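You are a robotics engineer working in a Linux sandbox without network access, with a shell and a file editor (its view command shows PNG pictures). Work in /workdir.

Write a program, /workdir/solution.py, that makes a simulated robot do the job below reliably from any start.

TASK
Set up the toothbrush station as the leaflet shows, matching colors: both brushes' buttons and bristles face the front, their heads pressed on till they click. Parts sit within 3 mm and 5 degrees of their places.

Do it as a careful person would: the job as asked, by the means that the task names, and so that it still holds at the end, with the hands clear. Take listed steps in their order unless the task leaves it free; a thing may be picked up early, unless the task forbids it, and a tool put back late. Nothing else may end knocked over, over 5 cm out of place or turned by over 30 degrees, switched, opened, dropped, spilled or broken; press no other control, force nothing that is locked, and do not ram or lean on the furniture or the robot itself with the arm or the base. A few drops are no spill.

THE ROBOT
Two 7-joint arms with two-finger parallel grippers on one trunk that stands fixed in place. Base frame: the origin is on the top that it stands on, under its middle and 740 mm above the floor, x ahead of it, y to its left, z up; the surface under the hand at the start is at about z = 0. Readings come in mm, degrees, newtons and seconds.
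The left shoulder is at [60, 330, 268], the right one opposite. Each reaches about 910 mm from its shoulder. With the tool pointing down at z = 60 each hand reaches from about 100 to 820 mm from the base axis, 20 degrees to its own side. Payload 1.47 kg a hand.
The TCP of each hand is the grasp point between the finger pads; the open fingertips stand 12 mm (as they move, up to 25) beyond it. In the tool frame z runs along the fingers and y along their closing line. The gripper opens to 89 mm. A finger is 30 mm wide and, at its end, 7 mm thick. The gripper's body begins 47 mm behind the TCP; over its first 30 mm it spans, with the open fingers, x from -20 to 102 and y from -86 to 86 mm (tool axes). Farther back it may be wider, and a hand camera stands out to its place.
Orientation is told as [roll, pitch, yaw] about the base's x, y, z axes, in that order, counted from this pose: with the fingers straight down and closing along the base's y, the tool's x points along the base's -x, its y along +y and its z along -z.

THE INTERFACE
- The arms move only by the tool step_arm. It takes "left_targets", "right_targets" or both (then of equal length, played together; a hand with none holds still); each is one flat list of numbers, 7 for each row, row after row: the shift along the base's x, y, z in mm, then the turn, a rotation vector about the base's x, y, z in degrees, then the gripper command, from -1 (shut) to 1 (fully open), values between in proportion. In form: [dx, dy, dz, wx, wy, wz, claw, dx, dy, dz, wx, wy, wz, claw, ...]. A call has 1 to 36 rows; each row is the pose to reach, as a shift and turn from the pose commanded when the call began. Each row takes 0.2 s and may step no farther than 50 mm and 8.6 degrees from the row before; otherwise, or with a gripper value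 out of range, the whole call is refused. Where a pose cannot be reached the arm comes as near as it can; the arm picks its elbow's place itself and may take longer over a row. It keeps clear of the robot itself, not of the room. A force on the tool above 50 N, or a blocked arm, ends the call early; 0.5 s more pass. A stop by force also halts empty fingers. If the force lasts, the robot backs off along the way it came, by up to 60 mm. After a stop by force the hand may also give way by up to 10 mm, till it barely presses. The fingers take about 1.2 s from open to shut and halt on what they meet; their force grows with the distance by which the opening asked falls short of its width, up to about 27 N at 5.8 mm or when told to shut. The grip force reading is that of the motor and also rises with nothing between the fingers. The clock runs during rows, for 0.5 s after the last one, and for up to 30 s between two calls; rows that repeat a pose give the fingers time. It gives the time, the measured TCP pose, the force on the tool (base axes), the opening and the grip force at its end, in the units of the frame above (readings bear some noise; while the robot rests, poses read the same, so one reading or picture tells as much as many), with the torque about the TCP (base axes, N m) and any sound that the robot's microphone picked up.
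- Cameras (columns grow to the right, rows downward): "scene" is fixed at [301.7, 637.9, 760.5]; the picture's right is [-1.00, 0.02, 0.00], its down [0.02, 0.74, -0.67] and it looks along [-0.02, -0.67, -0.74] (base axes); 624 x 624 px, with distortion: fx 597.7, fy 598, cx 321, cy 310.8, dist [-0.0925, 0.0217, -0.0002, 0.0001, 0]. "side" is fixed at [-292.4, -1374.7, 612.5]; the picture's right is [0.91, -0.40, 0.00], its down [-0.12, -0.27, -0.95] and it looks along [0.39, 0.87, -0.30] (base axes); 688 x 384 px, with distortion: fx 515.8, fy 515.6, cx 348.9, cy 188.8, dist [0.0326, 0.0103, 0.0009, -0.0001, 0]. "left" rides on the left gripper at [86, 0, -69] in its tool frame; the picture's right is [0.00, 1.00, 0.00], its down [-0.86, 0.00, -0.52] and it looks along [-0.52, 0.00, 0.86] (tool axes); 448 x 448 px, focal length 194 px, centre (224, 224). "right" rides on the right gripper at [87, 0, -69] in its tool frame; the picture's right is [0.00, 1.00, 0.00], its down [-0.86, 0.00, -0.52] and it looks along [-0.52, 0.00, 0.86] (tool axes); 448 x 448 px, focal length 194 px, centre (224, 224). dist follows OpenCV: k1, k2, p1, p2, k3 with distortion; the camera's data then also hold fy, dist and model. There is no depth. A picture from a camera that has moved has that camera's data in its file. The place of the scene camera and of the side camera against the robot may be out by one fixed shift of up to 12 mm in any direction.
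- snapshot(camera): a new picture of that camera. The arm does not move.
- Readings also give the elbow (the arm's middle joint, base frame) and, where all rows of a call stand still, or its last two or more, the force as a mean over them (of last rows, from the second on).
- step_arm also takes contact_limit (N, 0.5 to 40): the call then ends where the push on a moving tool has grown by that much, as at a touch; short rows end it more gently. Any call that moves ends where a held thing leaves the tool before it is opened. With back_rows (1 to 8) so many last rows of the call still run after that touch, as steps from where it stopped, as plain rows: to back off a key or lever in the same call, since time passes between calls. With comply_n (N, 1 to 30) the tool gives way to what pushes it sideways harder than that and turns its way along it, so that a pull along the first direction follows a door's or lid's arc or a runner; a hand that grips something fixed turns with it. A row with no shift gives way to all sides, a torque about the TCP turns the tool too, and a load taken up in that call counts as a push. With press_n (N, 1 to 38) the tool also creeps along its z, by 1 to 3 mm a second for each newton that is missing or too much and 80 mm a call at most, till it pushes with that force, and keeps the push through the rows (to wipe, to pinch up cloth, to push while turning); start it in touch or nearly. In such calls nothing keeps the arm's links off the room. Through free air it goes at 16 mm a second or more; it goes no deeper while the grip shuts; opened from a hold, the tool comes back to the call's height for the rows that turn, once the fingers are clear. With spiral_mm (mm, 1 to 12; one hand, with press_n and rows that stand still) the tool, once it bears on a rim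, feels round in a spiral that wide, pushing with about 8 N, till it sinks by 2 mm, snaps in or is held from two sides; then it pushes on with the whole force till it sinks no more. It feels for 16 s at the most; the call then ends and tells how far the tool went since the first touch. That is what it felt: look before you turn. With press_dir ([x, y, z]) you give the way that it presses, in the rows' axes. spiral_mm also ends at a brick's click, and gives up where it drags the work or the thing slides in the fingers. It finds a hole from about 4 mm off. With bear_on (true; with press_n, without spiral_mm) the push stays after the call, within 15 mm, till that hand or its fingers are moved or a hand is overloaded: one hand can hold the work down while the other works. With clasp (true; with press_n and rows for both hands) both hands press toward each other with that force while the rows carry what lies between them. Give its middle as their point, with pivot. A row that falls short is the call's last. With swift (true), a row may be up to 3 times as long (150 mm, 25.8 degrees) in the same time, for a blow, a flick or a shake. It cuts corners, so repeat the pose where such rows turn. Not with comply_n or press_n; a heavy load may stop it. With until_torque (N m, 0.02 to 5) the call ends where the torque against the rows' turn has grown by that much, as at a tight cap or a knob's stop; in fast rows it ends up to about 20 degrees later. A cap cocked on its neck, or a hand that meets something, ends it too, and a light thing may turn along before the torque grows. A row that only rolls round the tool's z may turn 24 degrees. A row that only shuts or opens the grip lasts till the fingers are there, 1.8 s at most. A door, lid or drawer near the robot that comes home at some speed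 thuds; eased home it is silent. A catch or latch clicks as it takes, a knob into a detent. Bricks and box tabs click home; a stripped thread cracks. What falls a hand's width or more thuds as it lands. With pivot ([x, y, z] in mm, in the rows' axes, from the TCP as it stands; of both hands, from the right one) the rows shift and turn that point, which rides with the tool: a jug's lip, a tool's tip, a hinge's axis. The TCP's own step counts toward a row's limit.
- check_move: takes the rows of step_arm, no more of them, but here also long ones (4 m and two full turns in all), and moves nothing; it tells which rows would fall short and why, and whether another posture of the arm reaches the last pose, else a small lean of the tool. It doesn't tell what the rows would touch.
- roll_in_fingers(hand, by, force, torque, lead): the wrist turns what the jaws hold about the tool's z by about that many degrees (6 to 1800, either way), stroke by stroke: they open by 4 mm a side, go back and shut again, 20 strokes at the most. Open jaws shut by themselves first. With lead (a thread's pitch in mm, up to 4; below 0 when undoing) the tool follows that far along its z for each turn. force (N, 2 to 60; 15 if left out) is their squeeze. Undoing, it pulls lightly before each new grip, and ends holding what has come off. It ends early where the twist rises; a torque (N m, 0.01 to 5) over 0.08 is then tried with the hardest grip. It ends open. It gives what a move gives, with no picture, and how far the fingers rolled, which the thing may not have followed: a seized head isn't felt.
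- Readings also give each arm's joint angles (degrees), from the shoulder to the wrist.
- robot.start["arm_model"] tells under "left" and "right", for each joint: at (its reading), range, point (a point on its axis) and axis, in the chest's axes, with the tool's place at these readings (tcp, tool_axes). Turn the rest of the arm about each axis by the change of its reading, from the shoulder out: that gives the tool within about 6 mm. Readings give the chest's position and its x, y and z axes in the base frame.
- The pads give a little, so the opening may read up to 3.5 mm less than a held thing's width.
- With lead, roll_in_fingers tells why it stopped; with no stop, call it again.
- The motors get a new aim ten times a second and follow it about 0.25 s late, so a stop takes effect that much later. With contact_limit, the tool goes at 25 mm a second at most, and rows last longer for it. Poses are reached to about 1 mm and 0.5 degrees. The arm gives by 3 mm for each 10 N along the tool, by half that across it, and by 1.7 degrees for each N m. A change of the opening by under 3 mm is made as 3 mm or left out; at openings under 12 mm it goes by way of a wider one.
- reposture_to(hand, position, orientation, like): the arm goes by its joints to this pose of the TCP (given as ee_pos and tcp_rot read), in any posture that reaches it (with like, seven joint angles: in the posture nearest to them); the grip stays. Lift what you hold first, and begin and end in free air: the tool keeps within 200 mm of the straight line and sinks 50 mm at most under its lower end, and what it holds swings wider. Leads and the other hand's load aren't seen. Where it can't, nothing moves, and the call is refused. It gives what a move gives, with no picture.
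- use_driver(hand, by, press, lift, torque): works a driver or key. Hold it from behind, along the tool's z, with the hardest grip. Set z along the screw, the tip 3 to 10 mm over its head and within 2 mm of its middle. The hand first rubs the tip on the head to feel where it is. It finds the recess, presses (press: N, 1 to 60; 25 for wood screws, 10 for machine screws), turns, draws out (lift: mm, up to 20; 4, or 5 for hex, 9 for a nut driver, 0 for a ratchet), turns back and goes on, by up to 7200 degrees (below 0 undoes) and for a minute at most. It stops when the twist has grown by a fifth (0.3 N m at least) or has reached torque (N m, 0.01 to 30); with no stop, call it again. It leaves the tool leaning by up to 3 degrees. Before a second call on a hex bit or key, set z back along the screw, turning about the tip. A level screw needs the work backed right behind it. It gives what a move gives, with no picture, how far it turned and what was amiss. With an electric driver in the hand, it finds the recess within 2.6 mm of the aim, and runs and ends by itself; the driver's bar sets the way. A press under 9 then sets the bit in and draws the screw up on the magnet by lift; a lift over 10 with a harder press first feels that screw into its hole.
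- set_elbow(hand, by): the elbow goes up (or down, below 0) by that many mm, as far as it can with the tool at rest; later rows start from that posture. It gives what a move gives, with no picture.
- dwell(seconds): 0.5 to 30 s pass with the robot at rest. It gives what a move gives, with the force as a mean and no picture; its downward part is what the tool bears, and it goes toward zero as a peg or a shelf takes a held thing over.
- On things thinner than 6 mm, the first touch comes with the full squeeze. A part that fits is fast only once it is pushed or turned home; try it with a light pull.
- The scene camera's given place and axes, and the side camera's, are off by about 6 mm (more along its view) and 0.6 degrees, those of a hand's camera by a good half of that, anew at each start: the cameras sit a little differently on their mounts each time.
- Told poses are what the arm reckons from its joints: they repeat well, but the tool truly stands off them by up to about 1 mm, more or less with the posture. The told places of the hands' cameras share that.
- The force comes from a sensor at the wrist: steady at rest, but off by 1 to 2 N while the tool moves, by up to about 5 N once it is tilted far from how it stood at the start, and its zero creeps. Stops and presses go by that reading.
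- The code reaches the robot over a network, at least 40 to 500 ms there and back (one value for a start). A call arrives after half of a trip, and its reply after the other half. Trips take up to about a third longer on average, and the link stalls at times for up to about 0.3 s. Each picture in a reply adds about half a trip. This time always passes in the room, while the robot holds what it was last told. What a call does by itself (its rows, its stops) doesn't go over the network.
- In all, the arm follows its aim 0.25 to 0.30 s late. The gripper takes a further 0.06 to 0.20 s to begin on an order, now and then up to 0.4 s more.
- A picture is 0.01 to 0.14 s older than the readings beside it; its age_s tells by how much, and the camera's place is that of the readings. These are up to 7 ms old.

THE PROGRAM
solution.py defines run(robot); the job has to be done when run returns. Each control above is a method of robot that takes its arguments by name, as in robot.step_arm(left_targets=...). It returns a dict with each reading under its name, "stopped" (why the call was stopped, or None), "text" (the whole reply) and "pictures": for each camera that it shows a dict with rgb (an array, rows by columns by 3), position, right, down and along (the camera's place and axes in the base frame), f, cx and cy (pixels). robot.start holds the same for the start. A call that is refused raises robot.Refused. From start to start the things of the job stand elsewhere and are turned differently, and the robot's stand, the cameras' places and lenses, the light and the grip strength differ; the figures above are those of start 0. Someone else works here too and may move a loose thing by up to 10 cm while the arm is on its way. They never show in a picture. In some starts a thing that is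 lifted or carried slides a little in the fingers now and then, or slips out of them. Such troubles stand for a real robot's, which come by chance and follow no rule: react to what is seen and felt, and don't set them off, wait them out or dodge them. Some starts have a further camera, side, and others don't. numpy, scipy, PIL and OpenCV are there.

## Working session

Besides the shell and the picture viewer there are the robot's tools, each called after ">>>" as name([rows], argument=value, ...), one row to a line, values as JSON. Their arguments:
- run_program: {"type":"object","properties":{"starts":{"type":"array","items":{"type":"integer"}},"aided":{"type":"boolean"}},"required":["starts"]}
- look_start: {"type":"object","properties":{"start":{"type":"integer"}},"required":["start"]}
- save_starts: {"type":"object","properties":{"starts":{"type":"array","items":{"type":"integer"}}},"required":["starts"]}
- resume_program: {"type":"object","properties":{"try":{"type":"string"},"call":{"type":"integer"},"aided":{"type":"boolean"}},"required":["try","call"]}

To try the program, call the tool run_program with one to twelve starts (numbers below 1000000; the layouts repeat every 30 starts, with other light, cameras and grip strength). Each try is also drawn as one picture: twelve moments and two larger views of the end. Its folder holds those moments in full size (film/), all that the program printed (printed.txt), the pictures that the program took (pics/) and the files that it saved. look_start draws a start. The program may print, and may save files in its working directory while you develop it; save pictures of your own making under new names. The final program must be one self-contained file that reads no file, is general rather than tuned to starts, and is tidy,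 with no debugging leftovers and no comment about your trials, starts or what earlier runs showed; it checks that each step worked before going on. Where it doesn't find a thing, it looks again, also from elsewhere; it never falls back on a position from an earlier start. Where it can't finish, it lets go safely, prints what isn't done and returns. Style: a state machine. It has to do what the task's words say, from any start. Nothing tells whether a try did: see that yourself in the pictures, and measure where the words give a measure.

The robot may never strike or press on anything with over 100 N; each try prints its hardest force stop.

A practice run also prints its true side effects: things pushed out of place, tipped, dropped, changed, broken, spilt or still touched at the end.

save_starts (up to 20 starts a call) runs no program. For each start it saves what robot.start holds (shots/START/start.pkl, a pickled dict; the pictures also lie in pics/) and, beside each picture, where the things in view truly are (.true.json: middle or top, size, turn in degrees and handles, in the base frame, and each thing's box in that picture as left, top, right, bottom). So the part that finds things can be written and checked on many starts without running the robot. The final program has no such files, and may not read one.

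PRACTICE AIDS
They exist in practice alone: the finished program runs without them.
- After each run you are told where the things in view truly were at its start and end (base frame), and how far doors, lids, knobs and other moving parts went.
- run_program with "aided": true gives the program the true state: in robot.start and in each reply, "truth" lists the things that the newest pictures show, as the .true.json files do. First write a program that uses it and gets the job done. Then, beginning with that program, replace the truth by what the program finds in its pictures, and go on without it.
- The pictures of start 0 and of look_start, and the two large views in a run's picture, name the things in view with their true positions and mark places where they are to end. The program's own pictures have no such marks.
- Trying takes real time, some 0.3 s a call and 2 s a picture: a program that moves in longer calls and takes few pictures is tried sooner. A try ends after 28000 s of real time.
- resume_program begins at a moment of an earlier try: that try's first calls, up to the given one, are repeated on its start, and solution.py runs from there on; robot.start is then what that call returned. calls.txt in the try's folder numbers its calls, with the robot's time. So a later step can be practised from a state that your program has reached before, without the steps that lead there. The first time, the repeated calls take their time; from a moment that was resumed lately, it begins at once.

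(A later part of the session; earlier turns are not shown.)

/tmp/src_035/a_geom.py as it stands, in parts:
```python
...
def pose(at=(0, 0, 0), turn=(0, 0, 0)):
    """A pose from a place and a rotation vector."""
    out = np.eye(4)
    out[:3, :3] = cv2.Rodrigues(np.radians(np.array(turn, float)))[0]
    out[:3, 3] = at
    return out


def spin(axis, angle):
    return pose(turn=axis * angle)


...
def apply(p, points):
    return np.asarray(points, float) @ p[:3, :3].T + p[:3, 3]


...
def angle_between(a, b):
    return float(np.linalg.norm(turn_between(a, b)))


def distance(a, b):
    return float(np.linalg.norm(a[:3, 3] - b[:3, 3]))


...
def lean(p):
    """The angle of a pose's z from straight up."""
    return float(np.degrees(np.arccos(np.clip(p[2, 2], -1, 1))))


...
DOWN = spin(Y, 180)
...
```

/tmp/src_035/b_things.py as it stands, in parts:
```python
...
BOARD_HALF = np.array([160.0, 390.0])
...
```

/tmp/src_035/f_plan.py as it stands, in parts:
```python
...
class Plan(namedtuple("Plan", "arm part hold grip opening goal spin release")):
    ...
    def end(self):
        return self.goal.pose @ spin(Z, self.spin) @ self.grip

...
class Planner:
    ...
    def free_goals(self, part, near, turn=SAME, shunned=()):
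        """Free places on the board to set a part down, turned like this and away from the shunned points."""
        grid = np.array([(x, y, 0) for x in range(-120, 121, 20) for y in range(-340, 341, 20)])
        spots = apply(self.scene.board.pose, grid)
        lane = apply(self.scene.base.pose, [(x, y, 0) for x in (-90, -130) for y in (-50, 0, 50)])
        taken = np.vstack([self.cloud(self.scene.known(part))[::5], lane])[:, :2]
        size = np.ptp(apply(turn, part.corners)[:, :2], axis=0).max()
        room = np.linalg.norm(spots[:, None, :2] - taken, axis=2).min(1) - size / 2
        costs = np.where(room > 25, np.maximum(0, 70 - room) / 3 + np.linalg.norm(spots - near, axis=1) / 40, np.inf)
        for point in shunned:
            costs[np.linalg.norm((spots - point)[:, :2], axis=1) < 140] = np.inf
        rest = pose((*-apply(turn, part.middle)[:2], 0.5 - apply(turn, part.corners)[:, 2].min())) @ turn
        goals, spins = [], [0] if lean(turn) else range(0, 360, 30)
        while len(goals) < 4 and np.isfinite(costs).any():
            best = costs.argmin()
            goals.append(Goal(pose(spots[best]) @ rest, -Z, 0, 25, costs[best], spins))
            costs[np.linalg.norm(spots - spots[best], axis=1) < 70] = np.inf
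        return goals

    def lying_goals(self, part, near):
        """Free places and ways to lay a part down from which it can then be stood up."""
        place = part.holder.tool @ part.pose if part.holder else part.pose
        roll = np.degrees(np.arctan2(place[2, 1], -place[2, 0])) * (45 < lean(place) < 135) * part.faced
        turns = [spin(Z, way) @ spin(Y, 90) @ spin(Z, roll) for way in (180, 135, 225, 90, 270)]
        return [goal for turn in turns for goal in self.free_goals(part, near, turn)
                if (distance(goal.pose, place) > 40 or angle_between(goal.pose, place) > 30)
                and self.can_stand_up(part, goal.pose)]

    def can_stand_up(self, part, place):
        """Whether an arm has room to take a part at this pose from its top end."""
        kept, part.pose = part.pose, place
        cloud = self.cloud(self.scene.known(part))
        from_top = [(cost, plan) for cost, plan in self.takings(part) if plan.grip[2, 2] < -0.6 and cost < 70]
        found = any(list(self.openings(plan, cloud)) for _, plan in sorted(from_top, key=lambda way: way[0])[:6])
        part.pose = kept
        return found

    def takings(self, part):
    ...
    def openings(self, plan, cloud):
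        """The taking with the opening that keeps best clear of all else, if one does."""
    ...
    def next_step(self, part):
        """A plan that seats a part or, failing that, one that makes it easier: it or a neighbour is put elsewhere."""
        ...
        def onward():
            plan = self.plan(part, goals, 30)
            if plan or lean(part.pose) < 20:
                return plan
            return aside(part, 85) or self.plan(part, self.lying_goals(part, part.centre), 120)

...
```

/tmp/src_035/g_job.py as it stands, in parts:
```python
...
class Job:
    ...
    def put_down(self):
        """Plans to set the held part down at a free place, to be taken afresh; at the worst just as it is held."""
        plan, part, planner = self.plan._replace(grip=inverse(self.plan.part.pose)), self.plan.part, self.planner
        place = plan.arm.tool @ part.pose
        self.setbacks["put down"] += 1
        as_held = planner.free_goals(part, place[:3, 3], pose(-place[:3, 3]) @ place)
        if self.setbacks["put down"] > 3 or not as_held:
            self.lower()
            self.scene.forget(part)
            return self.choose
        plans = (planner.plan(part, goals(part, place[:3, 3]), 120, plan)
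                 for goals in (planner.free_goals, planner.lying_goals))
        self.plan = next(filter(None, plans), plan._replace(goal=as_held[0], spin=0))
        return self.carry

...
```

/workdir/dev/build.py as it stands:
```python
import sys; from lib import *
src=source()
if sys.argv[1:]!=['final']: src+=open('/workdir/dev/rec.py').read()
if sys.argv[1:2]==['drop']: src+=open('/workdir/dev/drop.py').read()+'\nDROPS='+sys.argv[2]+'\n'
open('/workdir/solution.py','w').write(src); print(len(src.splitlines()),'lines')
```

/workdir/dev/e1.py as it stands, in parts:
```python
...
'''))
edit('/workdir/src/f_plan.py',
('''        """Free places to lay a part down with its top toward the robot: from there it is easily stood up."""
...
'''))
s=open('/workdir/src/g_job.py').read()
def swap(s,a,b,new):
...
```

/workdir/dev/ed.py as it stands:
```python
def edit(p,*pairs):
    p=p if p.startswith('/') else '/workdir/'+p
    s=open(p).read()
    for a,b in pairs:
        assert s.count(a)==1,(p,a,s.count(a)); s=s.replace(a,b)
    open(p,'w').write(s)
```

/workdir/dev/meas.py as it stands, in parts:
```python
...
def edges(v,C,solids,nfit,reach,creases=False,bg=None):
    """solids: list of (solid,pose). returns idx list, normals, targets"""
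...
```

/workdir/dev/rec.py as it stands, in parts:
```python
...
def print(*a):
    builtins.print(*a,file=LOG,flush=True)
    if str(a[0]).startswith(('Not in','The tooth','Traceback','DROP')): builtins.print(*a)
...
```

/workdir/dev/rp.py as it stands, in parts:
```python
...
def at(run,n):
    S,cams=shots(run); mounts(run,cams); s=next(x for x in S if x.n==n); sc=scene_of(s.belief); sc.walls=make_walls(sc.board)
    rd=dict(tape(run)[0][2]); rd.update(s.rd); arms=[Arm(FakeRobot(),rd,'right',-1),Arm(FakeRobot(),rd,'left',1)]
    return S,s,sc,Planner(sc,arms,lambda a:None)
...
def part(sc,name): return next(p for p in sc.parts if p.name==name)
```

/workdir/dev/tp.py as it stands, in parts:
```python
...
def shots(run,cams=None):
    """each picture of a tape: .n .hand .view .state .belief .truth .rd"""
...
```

```bash
cd /workdir/dev; export OMP_NUM_THREADS=1; cat > p.py <<'E'
from ed import edit
edit('src/f_plan.py',
('''        """Free places on the board to set a part down, turned like this and away from the shunned points."""
''','''        """Free places on the board to set a part down, turned like this and away from the shunned points.

        What lies may roll, and is better kept from the board's edges.
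        """
'''),
("""        for point in shunned:
""","""        costs += np.maximum(0, 100 - (BOARD_HALF - abs(grid[:, :2])).min(1)) / 8 * (lean(turn) > 45)
        for point in shunned:
"""),
('''        """Free places and ways to lay a part down from which it can then be stood up."""''',
'''        """Free places and ways to lay a part down, the cheaper the more easily it can then be stood up."""'''),
("""        return [goal for turn in turns for goal in self.free_goals(part, near, turn)
                if (distance(goal.pose, place) > 40 or angle_between(goal.pose, place) > 30)
                and self.can_stand_up(part, goal.pose)]

    def can_stand_up(self, part, place):
        \"\"\"Whether an arm has room to take a part at this pose from its top end.\"\"\"
""","""        return [goal._replace(cost=goal.cost + self.cost_of_standing_up(part, goal.pose) / 2)
                for turn in turns for goal in self.free_goals(part, near, turn)
                if distance(goal.pose, place) > 40 or angle_between(goal.pose, place) > 30]

    def cost_of_standing_up(self, part, place):
        \"\"\"What it costs to take a part at this pose from its top end; inf if no arm has room for that.\"\"\"
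"""),
("""        found = any(list(self.openings(plan, cloud)) for _, plan in sorted(from_top, key=lambda way: way[0])[:6])
        part.pose = kept
        return found
""","""        least = next((cost + more for cost, plan in sorted(from_top, key=lambda way: way[0])[:6]
                      for more, _ in self.openings(plan, cloud)), np.inf)
        part.pose = kept
        return least
"""),
("""self.lying_goals(part, part.centre), 120)""","""self.lying_goals(part, part.centre), 140)"""))
edit('src/g_job.py',("goals(part, place[:3, 3]), 120, plan)","goals(part, place[:3, 3]), 140, plan)"))
E
python p.py; cd ..; python dev/build.py; cd dev; cat > p.py <<'E'
from rp import *
for run,n in (('036_start1008',120),('027_start108',None)):
    if n is None:
        S,cams=shots(run); n=next(s.n for s in S if s.belief['cover'][2] and s.state=='approach')
    S,s,sc,pl=at(run,n); cup=part(sc,'cup'); t0=time.process_time()
    for k in range(3):
        p=pl.next_step(cup); t=cup.pose@p.grip
        print(run,p.part.name,p.arm.name,'pitch %.0f tilt %.2f'%(lean(t@DOWN),t[2,1]),'->',apply(p.goal.pose,cup.middle).round(),round(lean(p.goal.pose)),round(np.degrees(np.arctan2(p.goal.pose[1,2],p.goal.pose[0,2]))),'pitch %.0f tilt %.2f'%(lean(p.end@DOWN),p.end[2,1]),'%.1fs'%(time.process_time()-t0))
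        cup.pose=p.goal.pose@spin(Z,p.spin)
E
python p.py
```

```text
2214 lines
036_start1008 cup left pitch 28 tilt 0.00 -> [298. 210.  37.] 90 -135 pitch 30 tilt 0.00 5.2s
036_start1008 cup left pitch 45 tilt 0.00 -> [398.  62.  75.] 0 35 pitch 45 tilt -0.00 6.2s
036_start1008 cup left pitch 0 tilt -0.00 -> [398.  62.  75.] 0 35 pitch 0 tilt -0.00 6.9sTraceback (most recent call last):
  File "/workdir/dev/p.py", line 4, in <module>
    S,cams=shots(run); n=next(s.n for s in S if s.belief['cover'][2] and s.state=='approach')
                         ~~~~^^^^^^^^^^^^^^^^^^^^^^^^^^^^^^^^^^^^^^^^^^^^^^^^^^^^^^^^^^^^^^^^
  File "/workdir/dev/p.py", line 4, in <genexpr>
    S,cams=shots(run); n=next(s.n for s in S if s.belief['cover'][2] and s.state=='approach')
                                                ~~~~~~~~^^^^^^^^^
TypeError: 'NoneType' object is not subscriptable
```

```bash
cd /workdir; export OMP_NUM_THREADS=1; cat dev/drop.py; sed -n 1,25p dev/mock.py | cut -c1-200; tail -25 dev/mock.py | cut -c1-220; cd dev; timeout 500 python mock.py 18 2>&1 | tail -2
```

```text
def sabotage(job,tape):
    """dev only: handles a subset of the parts, and opens the fingers once on the way with some of them"""
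    rng=np.random.default_rng(int(tape.start['pictures']['left']['rgb'].sum())); sc=job.scene
    cx=tape.truth[TN['base']]['centre']; key=next((k for k in DROPS if isinstance(k,tuple) and np.allclose(tape.truth[TN['drawer']]['centre'][:2],k,atol=2)),'*')
    todo=DROPS[key]
    if isinstance(todo,int): chosen=rng.choice(10,todo,replace=False,p=np.array([1,2,2,2,1,1,2,2,2,2])/17); todo=[p.name+'!'*(i in chosen) for i,p in enumerate(sc.parts)]
    pending={n.rstrip('!'):n.count('!') for n in todo}
    skipped=[p for p in sc.parts if p.name not in pending]
    choose,inspect=job.choose,job.inspect
    class Parts(list): pass
    def choose2():
        if tape.t>DROPS.get('time',430): print('DROP test: out of time'); return job.finish
        for p in skipped:
            p.placed=True
        nxt=choose()
        if nxt==job.finish:
            p=next((p for p in sc.parts if not p.placed),None)
            if p and not job.ending: print('DROP test: gave up on',p.name); job.tries[p]=0; skipped.extend(q for q in sc.parts if q is p or q.seat.on is p); return job.choose
        for p in skipped: p.placed=False
        return job.finish if nxt==job.inspect and skipped else nxt
    job.choose=choose2
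    nxt0=job.planner.next_step
    def next_step(part):
        for p in skipped: p.placed=False
        return nxt0(part)
    job.planner.next_step=next_step
    for arm in job.arms:
        def move(path,stride=45,arm=arm,f=arm.move):
            p=job.held
            if tape.state=='carry' and p and p.holder is arm and pending.get(p.name) and job.plan.goal.length:
                pending[p.name]-=1; rows=rows_through(arm.aim,path,stride); k=int(rng.integers(2,len(rows)))
                k=min(max(k,5),len(rows)-1,18); kw=arm.targets(rows[:k+3]); flat=kw[arm.name+'_targets']; arm.opening=min(arm.gap+16,88)
                for i in range(k,len(flat)//7): flat[7*i+6]=2*arm.opening/88.8-1
                arm.readings.update(tape.step_arm(**kw)); arm.aim=arm.tool; print('DROP',p.name,'near',apply(arm.tool@p.pose,p.middle)); raise Halted
            f(path,stride)
        arm.move=move
"""offline stand-in for the robot: python mock.py START [flags m,s,d,b] [seed]"""
from dv import *
import copy
class Refused(Exception): pass
CAP={'drawer':1.7,'sand timer':1.1,'cover':3,'cup':2,'head':2.1,'handle':2}
PLAY={'drawer':1.6,'sand timer':.9,'cover':2.7,'cup':1,'head':.8,'handle':1.2}
def kind(t): return t.name if t.name in CAP else t.name.split()[-1]
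MT=np.eye(4); MT[:3,:3]=np.array([[0,1,0],[-.857,0,-.515],[-.515,0,.857]]).T; MT[:3,:3]=Rotation.from_matrix(MT[:3,:3]).as_matrix(); MT[:3,3]=(86,0,-69)
uu,vv=np.meshgrid(np.arange(448),np.arange(448)); RAYS=unit(np.stack([(uu-223.5)/194,(vv-223.5)/194,np.ones_like(uu,float)],-1))
def rgb_of(m):
    l,a,b=PALETTE[MATERIALS.index(m)] if m not in('hidden','lit') else (-1.8,.13,.13) if m=='hidden' else (.5,.135,.08); a+=-.15; b+=-.19; g=np.log(150)+l-(a+b)/3
    return np.exp([g+a,g,g+b])-10
class Mock:
    Refused=Refused
    def __init__(s,start,flags='',seed=0,verbose=False):
        s.rng=np.random.default_rng(start*100+seed); s.flags=flags; s.v=verbose; s.t=0; s.pics=0; s.log=[]; s.ncalls=0; s.spent=0; s.order=[]
        st=pickle.load(open(f'/workdir/shots/{start}/start.pkl','rb')); s.st=st; L=layout(start)
        s.W=Scene(); W=s.W
        for th in [W.board,W.base]+W.parts:
            t=L[TN[th.name]]; R=spin(Z,t['yaw']+90); tilt=t.get('tilt',0)
            if tilt>3: R=(spin(Y,-tilt) if tilt<45 else spin(Z,s.rng.uniform(0,360))@spin(Y,90))@R
            th.pose=pose(np.array(t['centre'])-apply(R,th.middle))@R
            if th is W.board: th.pose[2,3]=8
            elif tilt<=3: th.pose[2,3]=8.6
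            elif tilt>45: th.pose[2,3]+=-apply(th.pose,th.corners)[:,2].min()
    def wrap(name):
        f=getattr(job,name)
        def g():
            t0=time.process_time(); sp=mock.spent
            try: return f()
            finally:
                p=job.plan; dt=time.process_time()-t0-(mock.spent-sp); x=''
                if name=='choose' and p:
                    t=p.part.pose@p.grip if p.part.pose is not None else SAME; e=p.goal.pose@spin(Z,p.spin)@p.grip
                    x=f'{p.part.name} {p.arm.name} hold z{p.hold.at[2]} pick {np.r_[p.arm.posture(t)[0][:2],p.arm.posture(t)[1:]]} place {np.r_[p.arm.posture(e)[0][:2],p.arm.posture(e)[1:]]} open {p.opening} rel {p.relea
                if name in('survey','find'):
                    x=' '.join(f'{a.name}:{"--" if a.pose is None else np.round(np.linalg.norm(a.centre-b.centre),1)}' for a,b in zip([job.scene.base]+job.scene.parts,[mock.W.base]+mock.W.parts))
                if name in('approach','align','verify','find','study') and p and p.part.pose is not None:
                    w=next(q for q in mock.W.parts if q.name==p.part.name); d=inverse(w.pose)@(p.part.holder.tool if p.part.holder else SAME)@p.part.pose; x+=f' | {p.part.name} err {apply(d,w.middle)-w.middle} lean {lean
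                if verbose: print(f'{mock.t:5.0f} {name:9s} {dt:4.1f}s',x)
        g.__name__=name; return g
    for n in 'find_station survey find choose study nudge approach grasp carry align replan put_down insert back_off press release verify lose recover give_up inspect finish'.split(): setattr(job,n,wrap(n))
if __name__=='__main__':
    starts=eval(sys.argv[1]); one=isinstance(starts,int); flags=sys.argv[2] if len(sys.argv)>2 else ''; seed=int(sys.argv[3]) if len(sys.argv)>3 else 0
    for st in [starts] if one else starts:
        t0=time.process_time(); m=Mock(st,flags,seed,one); job=Job(m); trace(job,m,one)
        try: job.run()
        except Exception:
            import traceback; traceback.print_exc()
        print('START',st,flags,seed,'BAD' if m.verdict() else 'ok',m.verdict(),'sim %.0f pics %d calls %d cpu %.0f'%(m.t,m.pics,m.ncalls,time.process_time()-t0-m.spent),'' if one else m.log,flush=True)
  454 finish     0.0s 
START 18  0 ok [] sim 454 pics 70 calls 154 cpu 36 
```

```bash
cd /workdir; sed -i 's/k=min(max(k,5),len(rows)-1,18);/k=min(int(rng.integers(1,5)),len(rows)-1);/; s/kw=arm.targets(rows\[:k+3\])/kw=arm.targets(rows[:k+4])/' dev/drop.py; python dev/build.py drop "{'*':['sand timer!','cover!','cup!','pink handle!','blue handle!'],'time':640}"
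```

```text
2254 lines
```

>>> run_program(starts=[318,301,305,307,312,316,322,327], aided=true)

```text
start 318: the program ran to its end; ended at 476 s after 242 calls; force stops 0; side effects: none; picture: runs/038_start318/film.png
truly, at the start (base frame, mm): blue toothbrush handle middle [428.0, 240.0, 91.0], turned -70.0 degrees; pink toothbrush handle middle [428.0, 160.0, 91.0], turned -115.0 degrees; green brush head middle [356.0, -230.0, 48.0], turned -90.0 degrees; yellow brush head middle [276.0, -230.0, 48.0], turned -90.0 degrees; brush head cover middle [460.0, -288.0, 64.0], turned -16.0 degrees; upturned gargle cup middle [141.0, 234.0, 28.0], turned -92.0 degrees; sand timer middle [336.0, 251.0, 48.0], turned 46.0 degrees; drip drawer middle [221.0, 103.0, 18.0], turned 83.0 degrees; blue brush head middle [276.0, -299.0, 49.0], turned -110.0 degrees; pink brush head middle [356.0, -301.0, 49.0], turned -65.0 degrees; toothbrush station base middle [398.0, -30.0, 34.0], turned -90.0 degrees; toothbrush board middle [358.0, -30.0, 11.0], turned -90.0 degrees; toothbrush station leaflet middle [635.0, -69.0, 133.0], turned -89.0 degrees; blue guest towel middle [349.0, -552.0, 22.0], its own corners [[425.0, -649.0, 3.0], [329.0, -586.0, 3.0], [217.0, -589.0, 34.0], [402.0, -405.0, 13.0]], 30% lying open
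truly, at the end (base frame, mm): blue toothbrush handle middle [380.0, 1.0, 117.0], turned -90.0 degrees; pink toothbrush handle middle [380.0, -59.0, 117.0], turned -90.0 degrees; green brush head middle [356.0, -230.0, 48.0], turned -90.0 degrees; yellow brush head middle [276.0, -230.0, 48.0], turned -90.0 degrees; brush head cover middle [398.0, -121.0, 90.0], turned -10.0 degrees; upturned gargle cup middle [399.0, 62.0, 75.0], turned 135.0 degrees; sand timer middle [429.0, -30.0, 75.0], turned 44.0 degrees; drip drawer middle [221.0, 103.0, 18.0], turned 83.0 degrees; blue brush head middle [276.0, -299.0, 48.0], turned -110.0 degrees; pink brush head middle [356.0, -301.0, 49.0], turned -65.0 degrees; blue guest towel middle [349.0, -552.0, 22.0], its own corners [[425.0, -649.0, 3.0], [329.0, -586.0, 3.0], [217.0, -589.0, 35.0], [402.0, -404.0, 12.0]], 30% lying open; lavender guest soap middle [417.0, 430.0, 19.0], turned -86.0 degrees; bamboo drain grid middle [450.0, 528.0, 19.0], turned -2.0 degrees; lavender guest soap middle [483.0, 430.0, 19.0], turned -93.0 degrees; china soap dish middle [575.0, 480.0, 18.0], turned -90.0 degrees; soap board middle [563.0, 480.0, 4.0], turned -90.0 degrees
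DROP sand timer near [343.8 226.1 127.8]
DROP cover near [ 421.3 -183.5  149.6]
DROP cup near [295.5 254.6 237. ]
DROP pink handle near [428.3 161.1 231.6]
DROP blue handle near [417.  187.2 230. ]
Not in place: drawer, yellow head, green head, blue head, pink head

start 301: the program ran to its end; ended at 664 s after 385 calls; force stops 0; side effects: none; picture: runs/038_start301/film.png
truly, at the start (base frame, mm): blue toothbrush handle middle [428.0, 240.0, 91.0], turned -70.0 degrees; pink toothbrush handle middle [428.0, 160.0, 91.0], turned -115.0 degrees; green brush head middle [356.0, -230.0, 48.0], turned -90.0 degrees; yellow brush head middle [276.0, -230.0, 48.0], turned -90.0 degrees; brush head cover middle [410.0, -352.0, 65.0], turned -148.0 degrees; upturned gargle cup middle [267.0, 310.0, 48.0], turned -34.0 degrees; sand timer middle [337.0, 133.0, 49.0], turned 174.0 degrees; drip drawer middle [195.0, 191.0, 18.0], turned -31.0 degrees; blue brush head middle [276.0, -299.0, 49.0], turned -110.0 degrees; pink brush head middle [356.0, -301.0, 49.0], turned -65.0 degrees; toothbrush station base middle [398.0, -30.0, 34.0], turned -90.0 degrees; toothbrush board middle [358.0, -30.0, 11.0], turned -90.0 degrees; toothbrush station leaflet middle [640.0, -68.0, 133.0], turned -89.0 degrees; blue guest towel middle [349.0, -552.0, 22.0], its own corners [[425.0, -649.0, 3.0], [329.0, -586.0, 3.0], [217.0, -589.0, 34.0], [402.0, -405.0, 13.0]], 30% lying open
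truly, at the end (base frame, mm): blue toothbrush handle middle [380.0, 0.0, 117.0], turned -90.0 degrees; pink toothbrush handle middle [380.0, -59.0, 117.0], turned -90.0 degrees; green brush head middle [356.0, -230.0, 48.0], turned -90.0 degrees; yellow brush head middle [276.0, -230.0, 48.0], turned -90.0 degrees; brush head cover middle [398.0, -121.0, 90.0], turned 97.0 degrees; upturned gargle cup middle [399.0, 62.0, 75.0], turned -37.0 degrees; sand timer middle [429.0, -30.0, 75.0], turned 168.0 degrees; drip drawer middle [195.0, 191.0, 17.0], turned -31.0 degrees; blue brush head middle [276.0, -299.0, 48.0], turned -110.0 degrees; pink brush head middle [356.0, -301.0, 48.0], turned -65.0 degrees; blue guest towel middle [349.0, -552.0, 22.0], its own corners [[425.0, -649.0, 3.0], [329.0, -586.0, 3.0], [215.0, -587.0, 34.0], [402.0, -404.0, 12.0]], 30% lying open; lavender guest soap middle [417.0, 430.0, 19.0], turned -86.0 degrees; bamboo drain grid middle [450.0, 528.0, 19.0], turned -2.0 degrees; lavender guest soap middle [483.0, 430.0, 19.0], turned -93.0 degrees; china soap dish middle [575.0, 480.0, 18.0], turned -90.0 degrees; soap board middle [563.0, 480.0, 4.0], turned -90.0 degrees
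DROP sand timer near [390.1  39.5 129.1]
DROP cover near [ 405.9 -275.7  175.3]
DROP cup near [279.5 285.3 219. ]
DROP pink handle near [427.1 159.9 231.9]
DROP blue handle near [416.2 185.9 231.3]
DROP test: out of time
Not in place: drawer, yellow head, green head, blue head, pink head

start 305: the program ran to its end; ended at 511 s after 313 calls; force stops 0; side effects: none; picture: runs/038_start305/film.png
truly, at the start (base frame, mm): blue toothbrush handle middle [428.0, 190.0, 91.0], turned -70.0 degrees; pink toothbrush handle middle [428.0, 110.0, 91.0], turned -115.0 degrees; green brush head middle [356.0, -280.0, 48.0], turned -90.0 degrees; yellow brush head middle [276.0, -280.0, 48.0], turned -90.0 degrees; brush head cover middle [415.0, -263.0, 64.0], turned -117.0 degrees; upturned gargle cup middle [277.0, 248.0, 48.0], turned -126.0 degrees; sand timer middle [355.0, 118.0, 48.0], turned 99.0 degrees; drip drawer middle [168.0, 108.0, 15.0], turned 121.0 degrees; blue brush head middle [276.0, -349.0, 49.0], turned -110.0 degrees; pink brush head middle [356.0, -351.0, 49.0], turned -65.0 degrees; blue guest towel middle [348.0, -602.0, 22.0], its own corners [[424.0, -700.0, 3.0], [329.0, -637.0, 3.0], [217.0, -639.0, 34.0], [402.0, -455.0, 13.0]], 30% lying open; toothbrush station leaflet middle [640.0, -103.0, 133.0], turned -92.0 degrees; toothbrush station base middle [398.0, -80.0, 34.0], turned -90.0 degrees; toothbrush board middle [358.0, -80.0, 11.0], turned -90.0 degrees
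truly, at the end (base frame, mm): blue toothbrush handle middle [532.0, 186.0, 22.0], turned -93.0 degrees; pink toothbrush handle middle [380.0, -110.0, 117.0], turned -90.0 degrees; green brush head middle [356.0, -280.0, 48.0], turned -90.0 degrees; yellow brush head middle [276.0, -280.0, 48.0], turned -90.0 degrees; brush head cover middle [398.0, -171.0, 90.0], turned -98.0 degrees; upturned gargle cup middle [399.0, 12.0, 75.0], turned -130.0 degrees; sand timer middle [429.0, -80.0, 75.0], turned 66.0 degrees; drip drawer middle [168.0, 108.0, 15.0], turned 121.0 degrees; blue brush head middle [276.0, -349.0, 48.0], turned -110.0 degrees; pink brush head middle [356.0, -351.0, 48.0], turned -65.0 degrees; bamboo drain grid middle [450.0, 478.0, 19.0], turned -2.0 degrees; blue guest towel middle [348.0, -602.0, 22.0], its own corners [[424.0, -700.0, 3.0], [329.0, -637.0, 3.0], [217.0, -639.0, 35.0], [402.0, -454.0, 12.0]], 30% lying open; lavender guest soap middle [417.0, 380.0, 19.0], turned -86.0 degrees; lavender guest soap middle [483.0, 380.0, 19.0], turned -93.0 degrees; china soap dish middle [575.0, 430.0, 18.0], turned -90.0 degrees; soap board middle [563.0, 430.0, 4.0], turned -90.0 degrees
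DROP sand timer near [383.5  43.3 128. ]
DROP cover near [ 403.1 -202.7  154.3]
DROP cup near [277.4 248.8 219.3]
DROP pink handle near [422.2  83.  231.6]
DROP blue handle near [428.2 190.7 230.8]
DROP test: gave up on blue handle
Not in place: drawer, yellow head, green head, blue handle, blue head, pink head

start 307: the program ran to its end; ended at 588 s after 328 calls; force stops 0; side effects: none; picture: runs/038_start307/film.png
truly, at the start (base frame, mm): blue toothbrush handle middle [378.0, 290.0, 91.0], turned -70.0 degrees; pink toothbrush handle middle [378.0, 210.0, 91.0], turned -115.0 degrees; green brush head middle [306.0, -180.0, 48.0], turned -90.0 degrees; yellow brush head middle [226.0, -180.0, 48.0], turned -90.0 degrees; brush head cover middle [401.0, -257.0, 65.0], turned -130.0 degrees; upturned gargle cup middle [267.0, 408.0, 48.0], turned 121.0 degrees; sand timer middle [405.0, 294.0, 48.0], turned -133.0 degrees; drip drawer middle [165.0, 133.0, 18.0], turned 125.0 degrees; blue brush head middle [226.0, -249.0, 49.0], turned -110.0 degrees; pink brush head middle [306.0, -251.0, 49.0], turned -65.0 degrees; toothbrush station base middle [348.0, 20.0, 34.0], turned -90.0 degrees; toothbrush station leaflet middle [603.0, -10.0, 133.0], turned -90.0 degrees; toothbrush board middle [308.0, 20.0, 11.0], turned -90.0 degrees; lavender guest soap middle [433.0, 480.0, 19.0], turned -93.0 degrees; lavender guest soap middle [367.0, 480.0, 19.0], turned -86.0 degrees; blue guest towel middle [299.0, -502.0, 22.0], its own corners [[375.0, -600.0, 3.0], [279.0, -536.0, 3.0], [167.0, -539.0, 34.0], [352.0, -355.0, 13.0]], 30% lying open
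truly, at the end (base frame, mm): blue toothbrush handle middle [330.0, 51.0, 117.0], turned -91.0 degrees; pink toothbrush handle middle [330.0, -10.0, 117.0], turned -89.0 degrees; green brush head middle [306.0, -180.0, 48.0], turned -90.0 degrees; yellow brush head middle [226.0, -180.0, 48.0], turned -90.0 degrees; brush head cover middle [348.0, -71.0, 90.0], turned -117.0 degrees; upturned gargle cup middle [282.0, 453.0, 27.0], turned 173.0 degrees; sand timer middle [379.0, 20.0, 75.0], turned -155.0 degrees; drip drawer middle [165.0, 133.0, 18.0], turned 125.0 degrees; blue brush head middle [226.0, -249.0, 48.0], turned -110.0 degrees; pink brush head middle [306.0, -251.0, 48.0], turned -65.0 degrees; blue guest towel middle [299.0, -502.0, 22.0], its own corners [[375.0, -600.0, 3.0], [279.0, -536.0, 3.0], [167.0, -539.0, 34.0], [352.0, -354.0, 12.0]], 30% lying open; lavender guest soap middle [367.0, 480.0, 19.0], turned -86.0 degrees; lavender guest soap middle [433.0, 480.0, 19.0], turned -93.0 degrees; bamboo drain grid middle [400.0, 578.0, 19.0], turned -2.0 degrees; china soap dish middle [525.0, 530.0, 18.0], turned -90.0 degrees; soap board middle [513.0, 530.0, 4.0], turned -90.0 degrees
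DROP sand timer near [402.5 294.9 191.2]
DROP cover near [ 387.3 -210.1   97.5]
DROP cup near [265.2 408.4 219.6]
DROP test: gave up on cup
DROP pink handle near [408.5 239.1 231.6]
DROP blue handle near [298.5 154.8 170.5]
Not in place: drawer, yellow head, green head, cup, blue head, pink head

start 312: the program ran to its end; ended at 347 s after 221 calls; force stops 0; side effects: none; picture: runs/038_start312/film.png
truly, at the start (base frame, mm): blue toothbrush handle middle [428.0, 340.0, 91.0], turned -70.0 degrees; pink toothbrush handle middle [428.0, 260.0, 91.0], turned -115.0 degrees; green brush head middle [356.0, -130.0, 48.0], turned -90.0 degrees; yellow brush head middle [276.0, -130.0, 48.0], turned -90.0 degrees; brush head cover middle [469.0, -172.0, 64.0], turned -19.0 degrees; upturned gargle cup middle [244.0, 342.0, 48.0], turned -39.0 degrees; sand timer middle [460.0, 20.0, 49.0], turned 142.0 degrees; drip drawer middle [190.0, 229.0, 17.0], turned -76.0 degrees; blue brush head middle [276.0, -199.0, 48.0], turned -110.0 degrees; pink brush head middle [356.0, -201.0, 48.0], turned -65.0 degrees; toothbrush station leaflet middle [634.0, 66.0, 133.0], turned -91.0 degrees; toothbrush station base middle [398.0, 70.0, 34.0], turned -90.0 degrees; toothbrush board middle [358.0, 70.0, 11.0], turned -90.0 degrees; blue guest towel middle [349.0, -452.0, 22.0], its own corners [[425.0, -549.0, 3.0], [329.0, -486.0, 3.0], [217.0, -489.0, 35.0], [402.0, -305.0, 13.0]], 30% lying open; bamboo towel tray middle [628.0, -430.0, 14.0], turned -90.0 degrees; lavender guest soap middle [483.0, 530.0, 19.0], turned -93.0 degrees
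truly, at the end (base frame, mm): blue toothbrush handle middle [380.0, 100.0, 117.0], turned -90.0 degrees; pink toothbrush handle middle [380.0, 41.0, 117.0], turned -91.0 degrees; green brush head middle [356.0, -130.0, 48.0], turned -90.0 degrees; yellow brush head middle [276.0, -130.0, 48.0], turned -90.0 degrees; brush head cover middle [398.0, -21.0, 90.0], turned -19.0 degrees; upturned gargle cup middle [399.0, 162.0, 75.0], turned -52.0 degrees; sand timer middle [430.0, 70.0, 75.0], turned 140.0 degrees; drip drawer middle [190.0, 229.0, 17.0], turned -76.0 degrees; blue brush head middle [276.0, -199.0, 48.0], turned -110.0 degrees; pink brush head middle [356.0, -201.0, 48.0], turned -65.0 degrees; blue guest towel middle [349.0, -452.0, 22.0], its own corners [[425.0, -549.0, 3.0], [329.0, -486.0, 3.0], [217.0, -489.0, 35.0], [402.0, -304.0, 13.0]], 31% lying open; lavender guest soap middle [417.0, 530.0, 19.0], turned -86.0 degrees; lavender guest soap middle [483.0, 530.0, 19.0], turned -93.0 degrees; bamboo drain grid middle [450.0, 628.0, 19.0], turned -2.0 degrees
DROP sand timer near [430.2  70.4 121.3]
DROP cover near [ 452.2 -134.1   99.4]
DROP cup near [261.1 322.2 128.9]
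DROP pink handle near [422.7 232.7 232.1]
DROP blue handle near [428.2 340.6 216.4]
Not in place: drawer, yellow head, green head, blue head, pink head

start 316: the program ran to its end; ended at 518 s after 338 calls; force stops 0; side effects: none; picture: runs/038_start316/film.png
truly, at the start (base frame, mm): blue toothbrush handle middle [428.0, 190.0, 91.0], turned -70.0 degrees; pink toothbrush handle middle [428.0, 110.0, 91.0], turned -115.0 degrees; green brush head middle [356.0, -280.0, 48.0], turned -90.0 degrees; yellow brush head middle [276.0, -280.0, 48.0], turned -90.0 degrees; brush head cover middle [443.0, -274.0, 64.0], turned -29.0 degrees; upturned gargle cup middle [223.0, 265.0, 48.0], turned 69.0 degrees; sand timer middle [347.0, 181.0, 48.0], turned -165.0 degrees; drip drawer middle [171.0, 123.0, 15.0], turned -95.0 degrees; blue brush head middle [276.0, -349.0, 48.0], turned -110.0 degrees; pink brush head middle [356.0, -351.0, 48.0], turned -65.0 degrees; toothbrush station base middle [398.0, -80.0, 34.0], turned -90.0 degrees; toothbrush board middle [358.0, -80.0, 11.0], turned -90.0 degrees; blue guest towel middle [348.0, -602.0, 22.0], its own corners [[424.0, -700.0, 3.0], [329.0, -637.0, 3.0], [217.0, -639.0, 34.0], [402.0, -455.0, 13.0]], 30% lying open; toothbrush station leaflet middle [647.0, -110.0, 133.0], turned -89.0 degrees; bamboo towel tray middle [628.0, -580.0, 14.0], turned -90.0 degrees; lavender guest soap middle [417.0, 380.0, 19.0], turned -86.0 degrees
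truly, at the end (base frame, mm): blue toothbrush handle middle [380.0, -49.0, 117.0], turned -91.0 degrees; pink toothbrush handle middle [380.0, -110.0, 117.0], turned -90.0 degrees; green brush head middle [356.0, -280.0, 48.0], turned -90.0 degrees; yellow brush head middle [276.0, -280.0, 48.0], turned -90.0 degrees; brush head cover middle [399.0, -172.0, 90.0], turned 46.0 degrees; upturned gargle cup middle [399.0, 12.0, 75.0], turned 86.0 degrees; sand timer middle [430.0, -80.0, 75.0], turned -172.0 degrees; drip drawer middle [171.0, 123.0, 15.0], turned -95.0 degrees; blue brush head middle [276.0, -349.0, 48.0], turned -110.0 degrees; pink brush head middle [356.0, -351.0, 48.0], turned -65.0 degrees; bamboo drain grid middle [450.0, 478.0, 19.0], turned -2.0 degrees; lavender guest soap middle [417.0, 380.0, 19.0], turned -86.0 degrees; blue guest towel middle [348.0, -602.0, 22.0], its own corners [[424.0, -700.0, 3.0], [329.0, -637.0, 3.0], [217.0, -639.0, 35.0], [402.0, -454.0, 12.0]], 30% lying open; lavender guest soap middle [483.0, 380.0, 19.0], turned -93.0 degrees; china soap dish middle [575.0, 430.0, 18.0], turned -90.0 degrees; soap board middle [563.0, 430.0, 4.0], turned -90.0 degrees
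DROP sand timer near [381.1  76.9 127.5]
DROP cover near [ 412.1 -206.2  154.1]
DROP cup near [239.7 242.1 127.9]
DROP pink handle near [428.5 111.  219.4]
DROP blue handle near [428.  190.7 230.3]
Not in place: drawer, yellow head, green head, blue head, pink head

start 322: the program ran to its end; ended at 461 s after 253 calls; force stops 0; side effects: none; picture: runs/038_start322/film.png
truly, at the start (base frame, mm): blue toothbrush handle middle [378.0, 290.0, 91.0], turned -70.0 degrees; pink toothbrush handle middle [378.0, 210.0, 91.0], turned -115.0 degrees; green brush head middle [306.0, -180.0, 48.0], turned -90.0 degrees; yellow brush head middle [226.0, -180.0, 48.0], turned -90.0 degrees; brush head cover middle [397.0, -183.0, 64.0], turned 33.0 degrees; upturned gargle cup middle [190.0, 380.0, 48.0], turned 38.0 degrees; sand timer middle [415.0, 79.0, 49.0], turned -55.0 degrees; drip drawer middle [121.0, 194.0, 15.0], turned 29.0 degrees; blue brush head middle [226.0, -249.0, 49.0], turned -110.0 degrees; pink brush head middle [306.0, -251.0, 49.0], turned -65.0 degrees; toothbrush station leaflet middle [598.0, 26.0, 133.0], turned -90.0 degrees; toothbrush station base middle [348.0, 20.0, 34.0], turned -90.0 degrees; toothbrush board middle [308.0, 20.0, 11.0], turned -90.0 degrees; lavender guest soap middle [433.0, 480.0, 19.0], turned -93.0 degrees; blue guest towel middle [299.0, -502.0, 22.0], its own corners [[375.0, -600.0, 3.0], [279.0, -536.0, 3.0], [166.0, -539.0, 34.0], [352.0, -355.0, 13.0]], 30% lying open; lavender guest soap middle [367.0, 480.0, 19.0], turned -86.0 degrees
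truly, at the end (base frame, mm): blue toothbrush handle middle [330.0, 51.0, 117.0], turned -89.0 degrees; pink toothbrush handle middle [330.0, -10.0, 117.0], turned -90.0 degrees; green brush head middle [306.0, -180.0, 48.0], turned -90.0 degrees; yellow brush head middle [226.0, -180.0, 48.0], turned -90.0 degrees; brush head cover middle [348.0, -71.0, 90.0], turned 32.0 degrees; upturned gargle cup middle [348.0, 111.0, 75.0], turned 106.0 degrees; sand timer middle [379.0, 20.0, 75.0], turned -55.0 degrees; drip drawer middle [121.0, 194.0, 15.0], turned 29.0 degrees; blue brush head middle [226.0, -249.0, 49.0], turned -110.0 degrees; pink brush head middle [306.0, -251.0, 49.0], turned -65.0 degrees; blue guest towel middle [299.0, -502.0, 22.0], its own corners [[375.0, -600.0, 3.0], [279.0, -536.0, 3.0], [167.0, -539.0, 34.0], [352.0, -354.0, 12.0]], 30% lying open; lavender guest soap middle [367.0, 480.0, 19.0], turned -86.0 degrees; lavender guest soap middle [433.0, 480.0, 19.0], turned -93.0 degrees; bamboo drain grid middle [400.0, 578.0, 19.0], turned -2.0 degrees; china soap dish middle [525.0, 530.0, 18.0], turned -90.0 degrees; soap board middle [513.0, 530.0, 4.0], turned -90.0 degrees
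DROP sand timer near [379.6  19.8 120.8]
DROP cover near [ 368.7 -118.9  141.1]
DROP cup near [190.1 380.9 218.5]
DROP pink handle near [376.4 211.3 230.6]
DROP blue handle near [377.6 289.9 231.2]
Not in place: drawer, yellow head, green head, blue head, pink head

start 327: the program ran to its end; ended at 564 s after 326 calls; force stops 0; side effects: none; picture: runs/038_start327/film.png
truly, at the start (base frame, mm): blue toothbrush handle middle [428.0, 240.0, 91.0], turned -70.0 degrees; pink toothbrush handle middle [428.0, 160.0, 91.0], turned -115.0 degrees; green brush head middle [356.0, -230.0, 48.0], turned -90.0 degrees; yellow brush head middle [276.0, -230.0, 48.0], turned -90.0 degrees; brush head cover middle [392.0, -328.0, 65.0], turned -174.0 degrees; upturned gargle cup middle [241.0, 326.0, 48.0], turned 28.0 degrees; sand timer middle [456.0, 199.0, 48.0], turned 120.0 degrees; drip drawer middle [186.0, 171.0, 16.0], turned -36.0 degrees; blue brush head middle [276.0, -299.0, 49.0], turned -110.0 degrees; pink brush head middle [356.0, -301.0, 49.0], turned -65.0 degrees; toothbrush station base middle [398.0, -30.0, 34.0], turned -90.0 degrees; toothbrush board middle [358.0, -30.0, 11.0], turned -90.0 degrees; toothbrush station leaflet middle [637.0, 2.0, 133.0], turned -89.0 degrees; lavender guest soap middle [417.0, 430.0, 19.0], turned -86.0 degrees
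truly, at the end (base frame, mm): blue toothbrush handle middle [380.0, 0.0, 117.0], turned -90.0 degrees; pink toothbrush handle middle [512.0, 173.0, 55.0], turned -93.0 degrees; green brush head middle [356.0, -230.0, 48.0], turned -90.0 degrees; yellow brush head middle [276.0, -230.0, 48.0], turned -90.0 degrees; brush head cover middle [398.0, -121.0, 90.0], turned -158.0 degrees; upturned gargle cup middle [399.0, 62.0, 75.0], turned 27.0 degrees; sand timer middle [430.0, -30.0, 75.0], turned 146.0 degrees; drip drawer middle [186.0, 171.0, 16.0], turned -35.0 degrees; blue brush head middle [276.0, -299.0, 48.0], turned -110.0 degrees; pink brush head middle [356.0, -301.0, 48.0], turned -65.0 degrees; blue guest towel middle [349.0, -552.0, 22.0], its own corners [[425.0, -649.0, 3.0], [329.0, -586.0, 3.0], [217.0, -589.0, 34.0], [402.0, -404.0, 12.0]], 30% lying open; lavender guest soap middle [417.0, 430.0, 19.0], turned -86.0 degrees; bamboo drain grid middle [450.0, 528.0, 19.0], turned -2.0 degrees; lavender guest soap middle [483.0, 430.0, 19.0], turned -93.0 degrees; china soap dish middle [575.0, 480.0, 18.0], turned -90.0 degrees; soap board middle [563.0, 480.0, 4.0], turned -90.0 degrees
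DROP sand timer near [457.1 199.7 219.5]
DROP cover near [ 391.8 -328.8  173.8]
DROP cup near [255.1 301.7 202.7]
DROP pink handle near [415.4 105.1 230.3]
DROP test: gave up on pink handle
DROP blue handle near [423.5 213.4 222. ]
Not in place: drawer, yellow head, green head, pink handle, blue head, pink head
```

```bash
cd /workdir/dev; for a in "305 blue.handle" "307 cup" "327 pink.handle"; do set -- $a; echo == $1; awk "/DROP $2/{p=1} p; /gave up/{exit}" ../runs/038_start$1/log.txt | grep -E "$2|CHOOSE|NUDGE|FIND" | grep -v fits | cut -c1-150 | head -32; done; python - <<'E'
import cv2,glob,numpy as np
ims=[cv2.imread(sorted(glob.glob(f'/workdir/runs/038_start{s}/film/*'))[-1]) for s in (305,307,327)]
cv2.imwrite('/tmp/m.png',np.hstack(ims))
E
```

```text
== 305
DROP blue handle near [428.2 190.7 230.8]
      FORGET blue handle
  337   769 CHOOSE    0.0s 
  350   781 FIND      1.4s 
        blue handle MISSING
  350   781 CHOOSE    0.0s 
  397   826 FIND      4.5s 
        blue handle MISSING
  397   826 CHOOSE    0.0s 
  451   876 FIND      4.1s 
        blue handle MISSING
  451   876 CHOOSE    0.0s 
  501   926 FIND      4.3s 
        blue handle MISSING
  501   926 CHOOSE    0.0s 
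DROP test: gave up on blue handle
== 307
DROP cup near [265.2 408.4 219.6]
      FORGET cup
  228   590 CHOOSE    0.0s 
  241   602 FIND      1.0s 
        cup err [-1.6  0.7  1.6] lean 91.5/91
  241   623 CHOOSE    11.6s pink handle left hold z128 pick [  0.1   0.1 -10.3  10.1 292.4] place [  0.   -0.   15.   29.4 309.7] open 40.4 rel 38.4 A
      FORGET cup
  280   654 CHOOSE    8.0s 
  303   671 FIND      1.0s 
        cup err [-1.2  0.8  1.6] lean 90.8/91
      FORGET cup
  303   680 CHOOSE    8.2s 
  329   700 FIND      1.1s 
        cup err [-1.3  0.6  1.9] lean 91.0/91
      FORGET cup
  329   709 CHOOSE    7.8s 
  355   728 FIND      1.2s 
        cup err [-1.3  0.6  2.1] lean 91.2/91
      FORGET cup
  355   736 CHOOSE    7.8s 
  381   759 FIND      1.1s 
        cup err [-1.4  0.7  1.7] lean 91.2/91
  381   759 CHOOSE    0.0s 
DROP test: gave up on cup
== 327
DROP pink handle near [415.4 105.1 230.3]
      FORGET pink handle
  282   639 CHOOSE    0.0s 
  297   652 FIND      1.8s 
        pink handle MISSING
  297   652 CHOOSE    0.0s 
  348   696 FIND      4.8s 
        pink handle MISSING
  348   696 CHOOSE    0.0s 
  402   741 FIND      4.6s 
        pink handle MISSING
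  402   741 CHOOSE    0.0s 
  456   793 FIND      4.7s 
        pink handle MISSING
  456   793 CHOOSE    0.0s 
DROP test: gave up on pink handle
```

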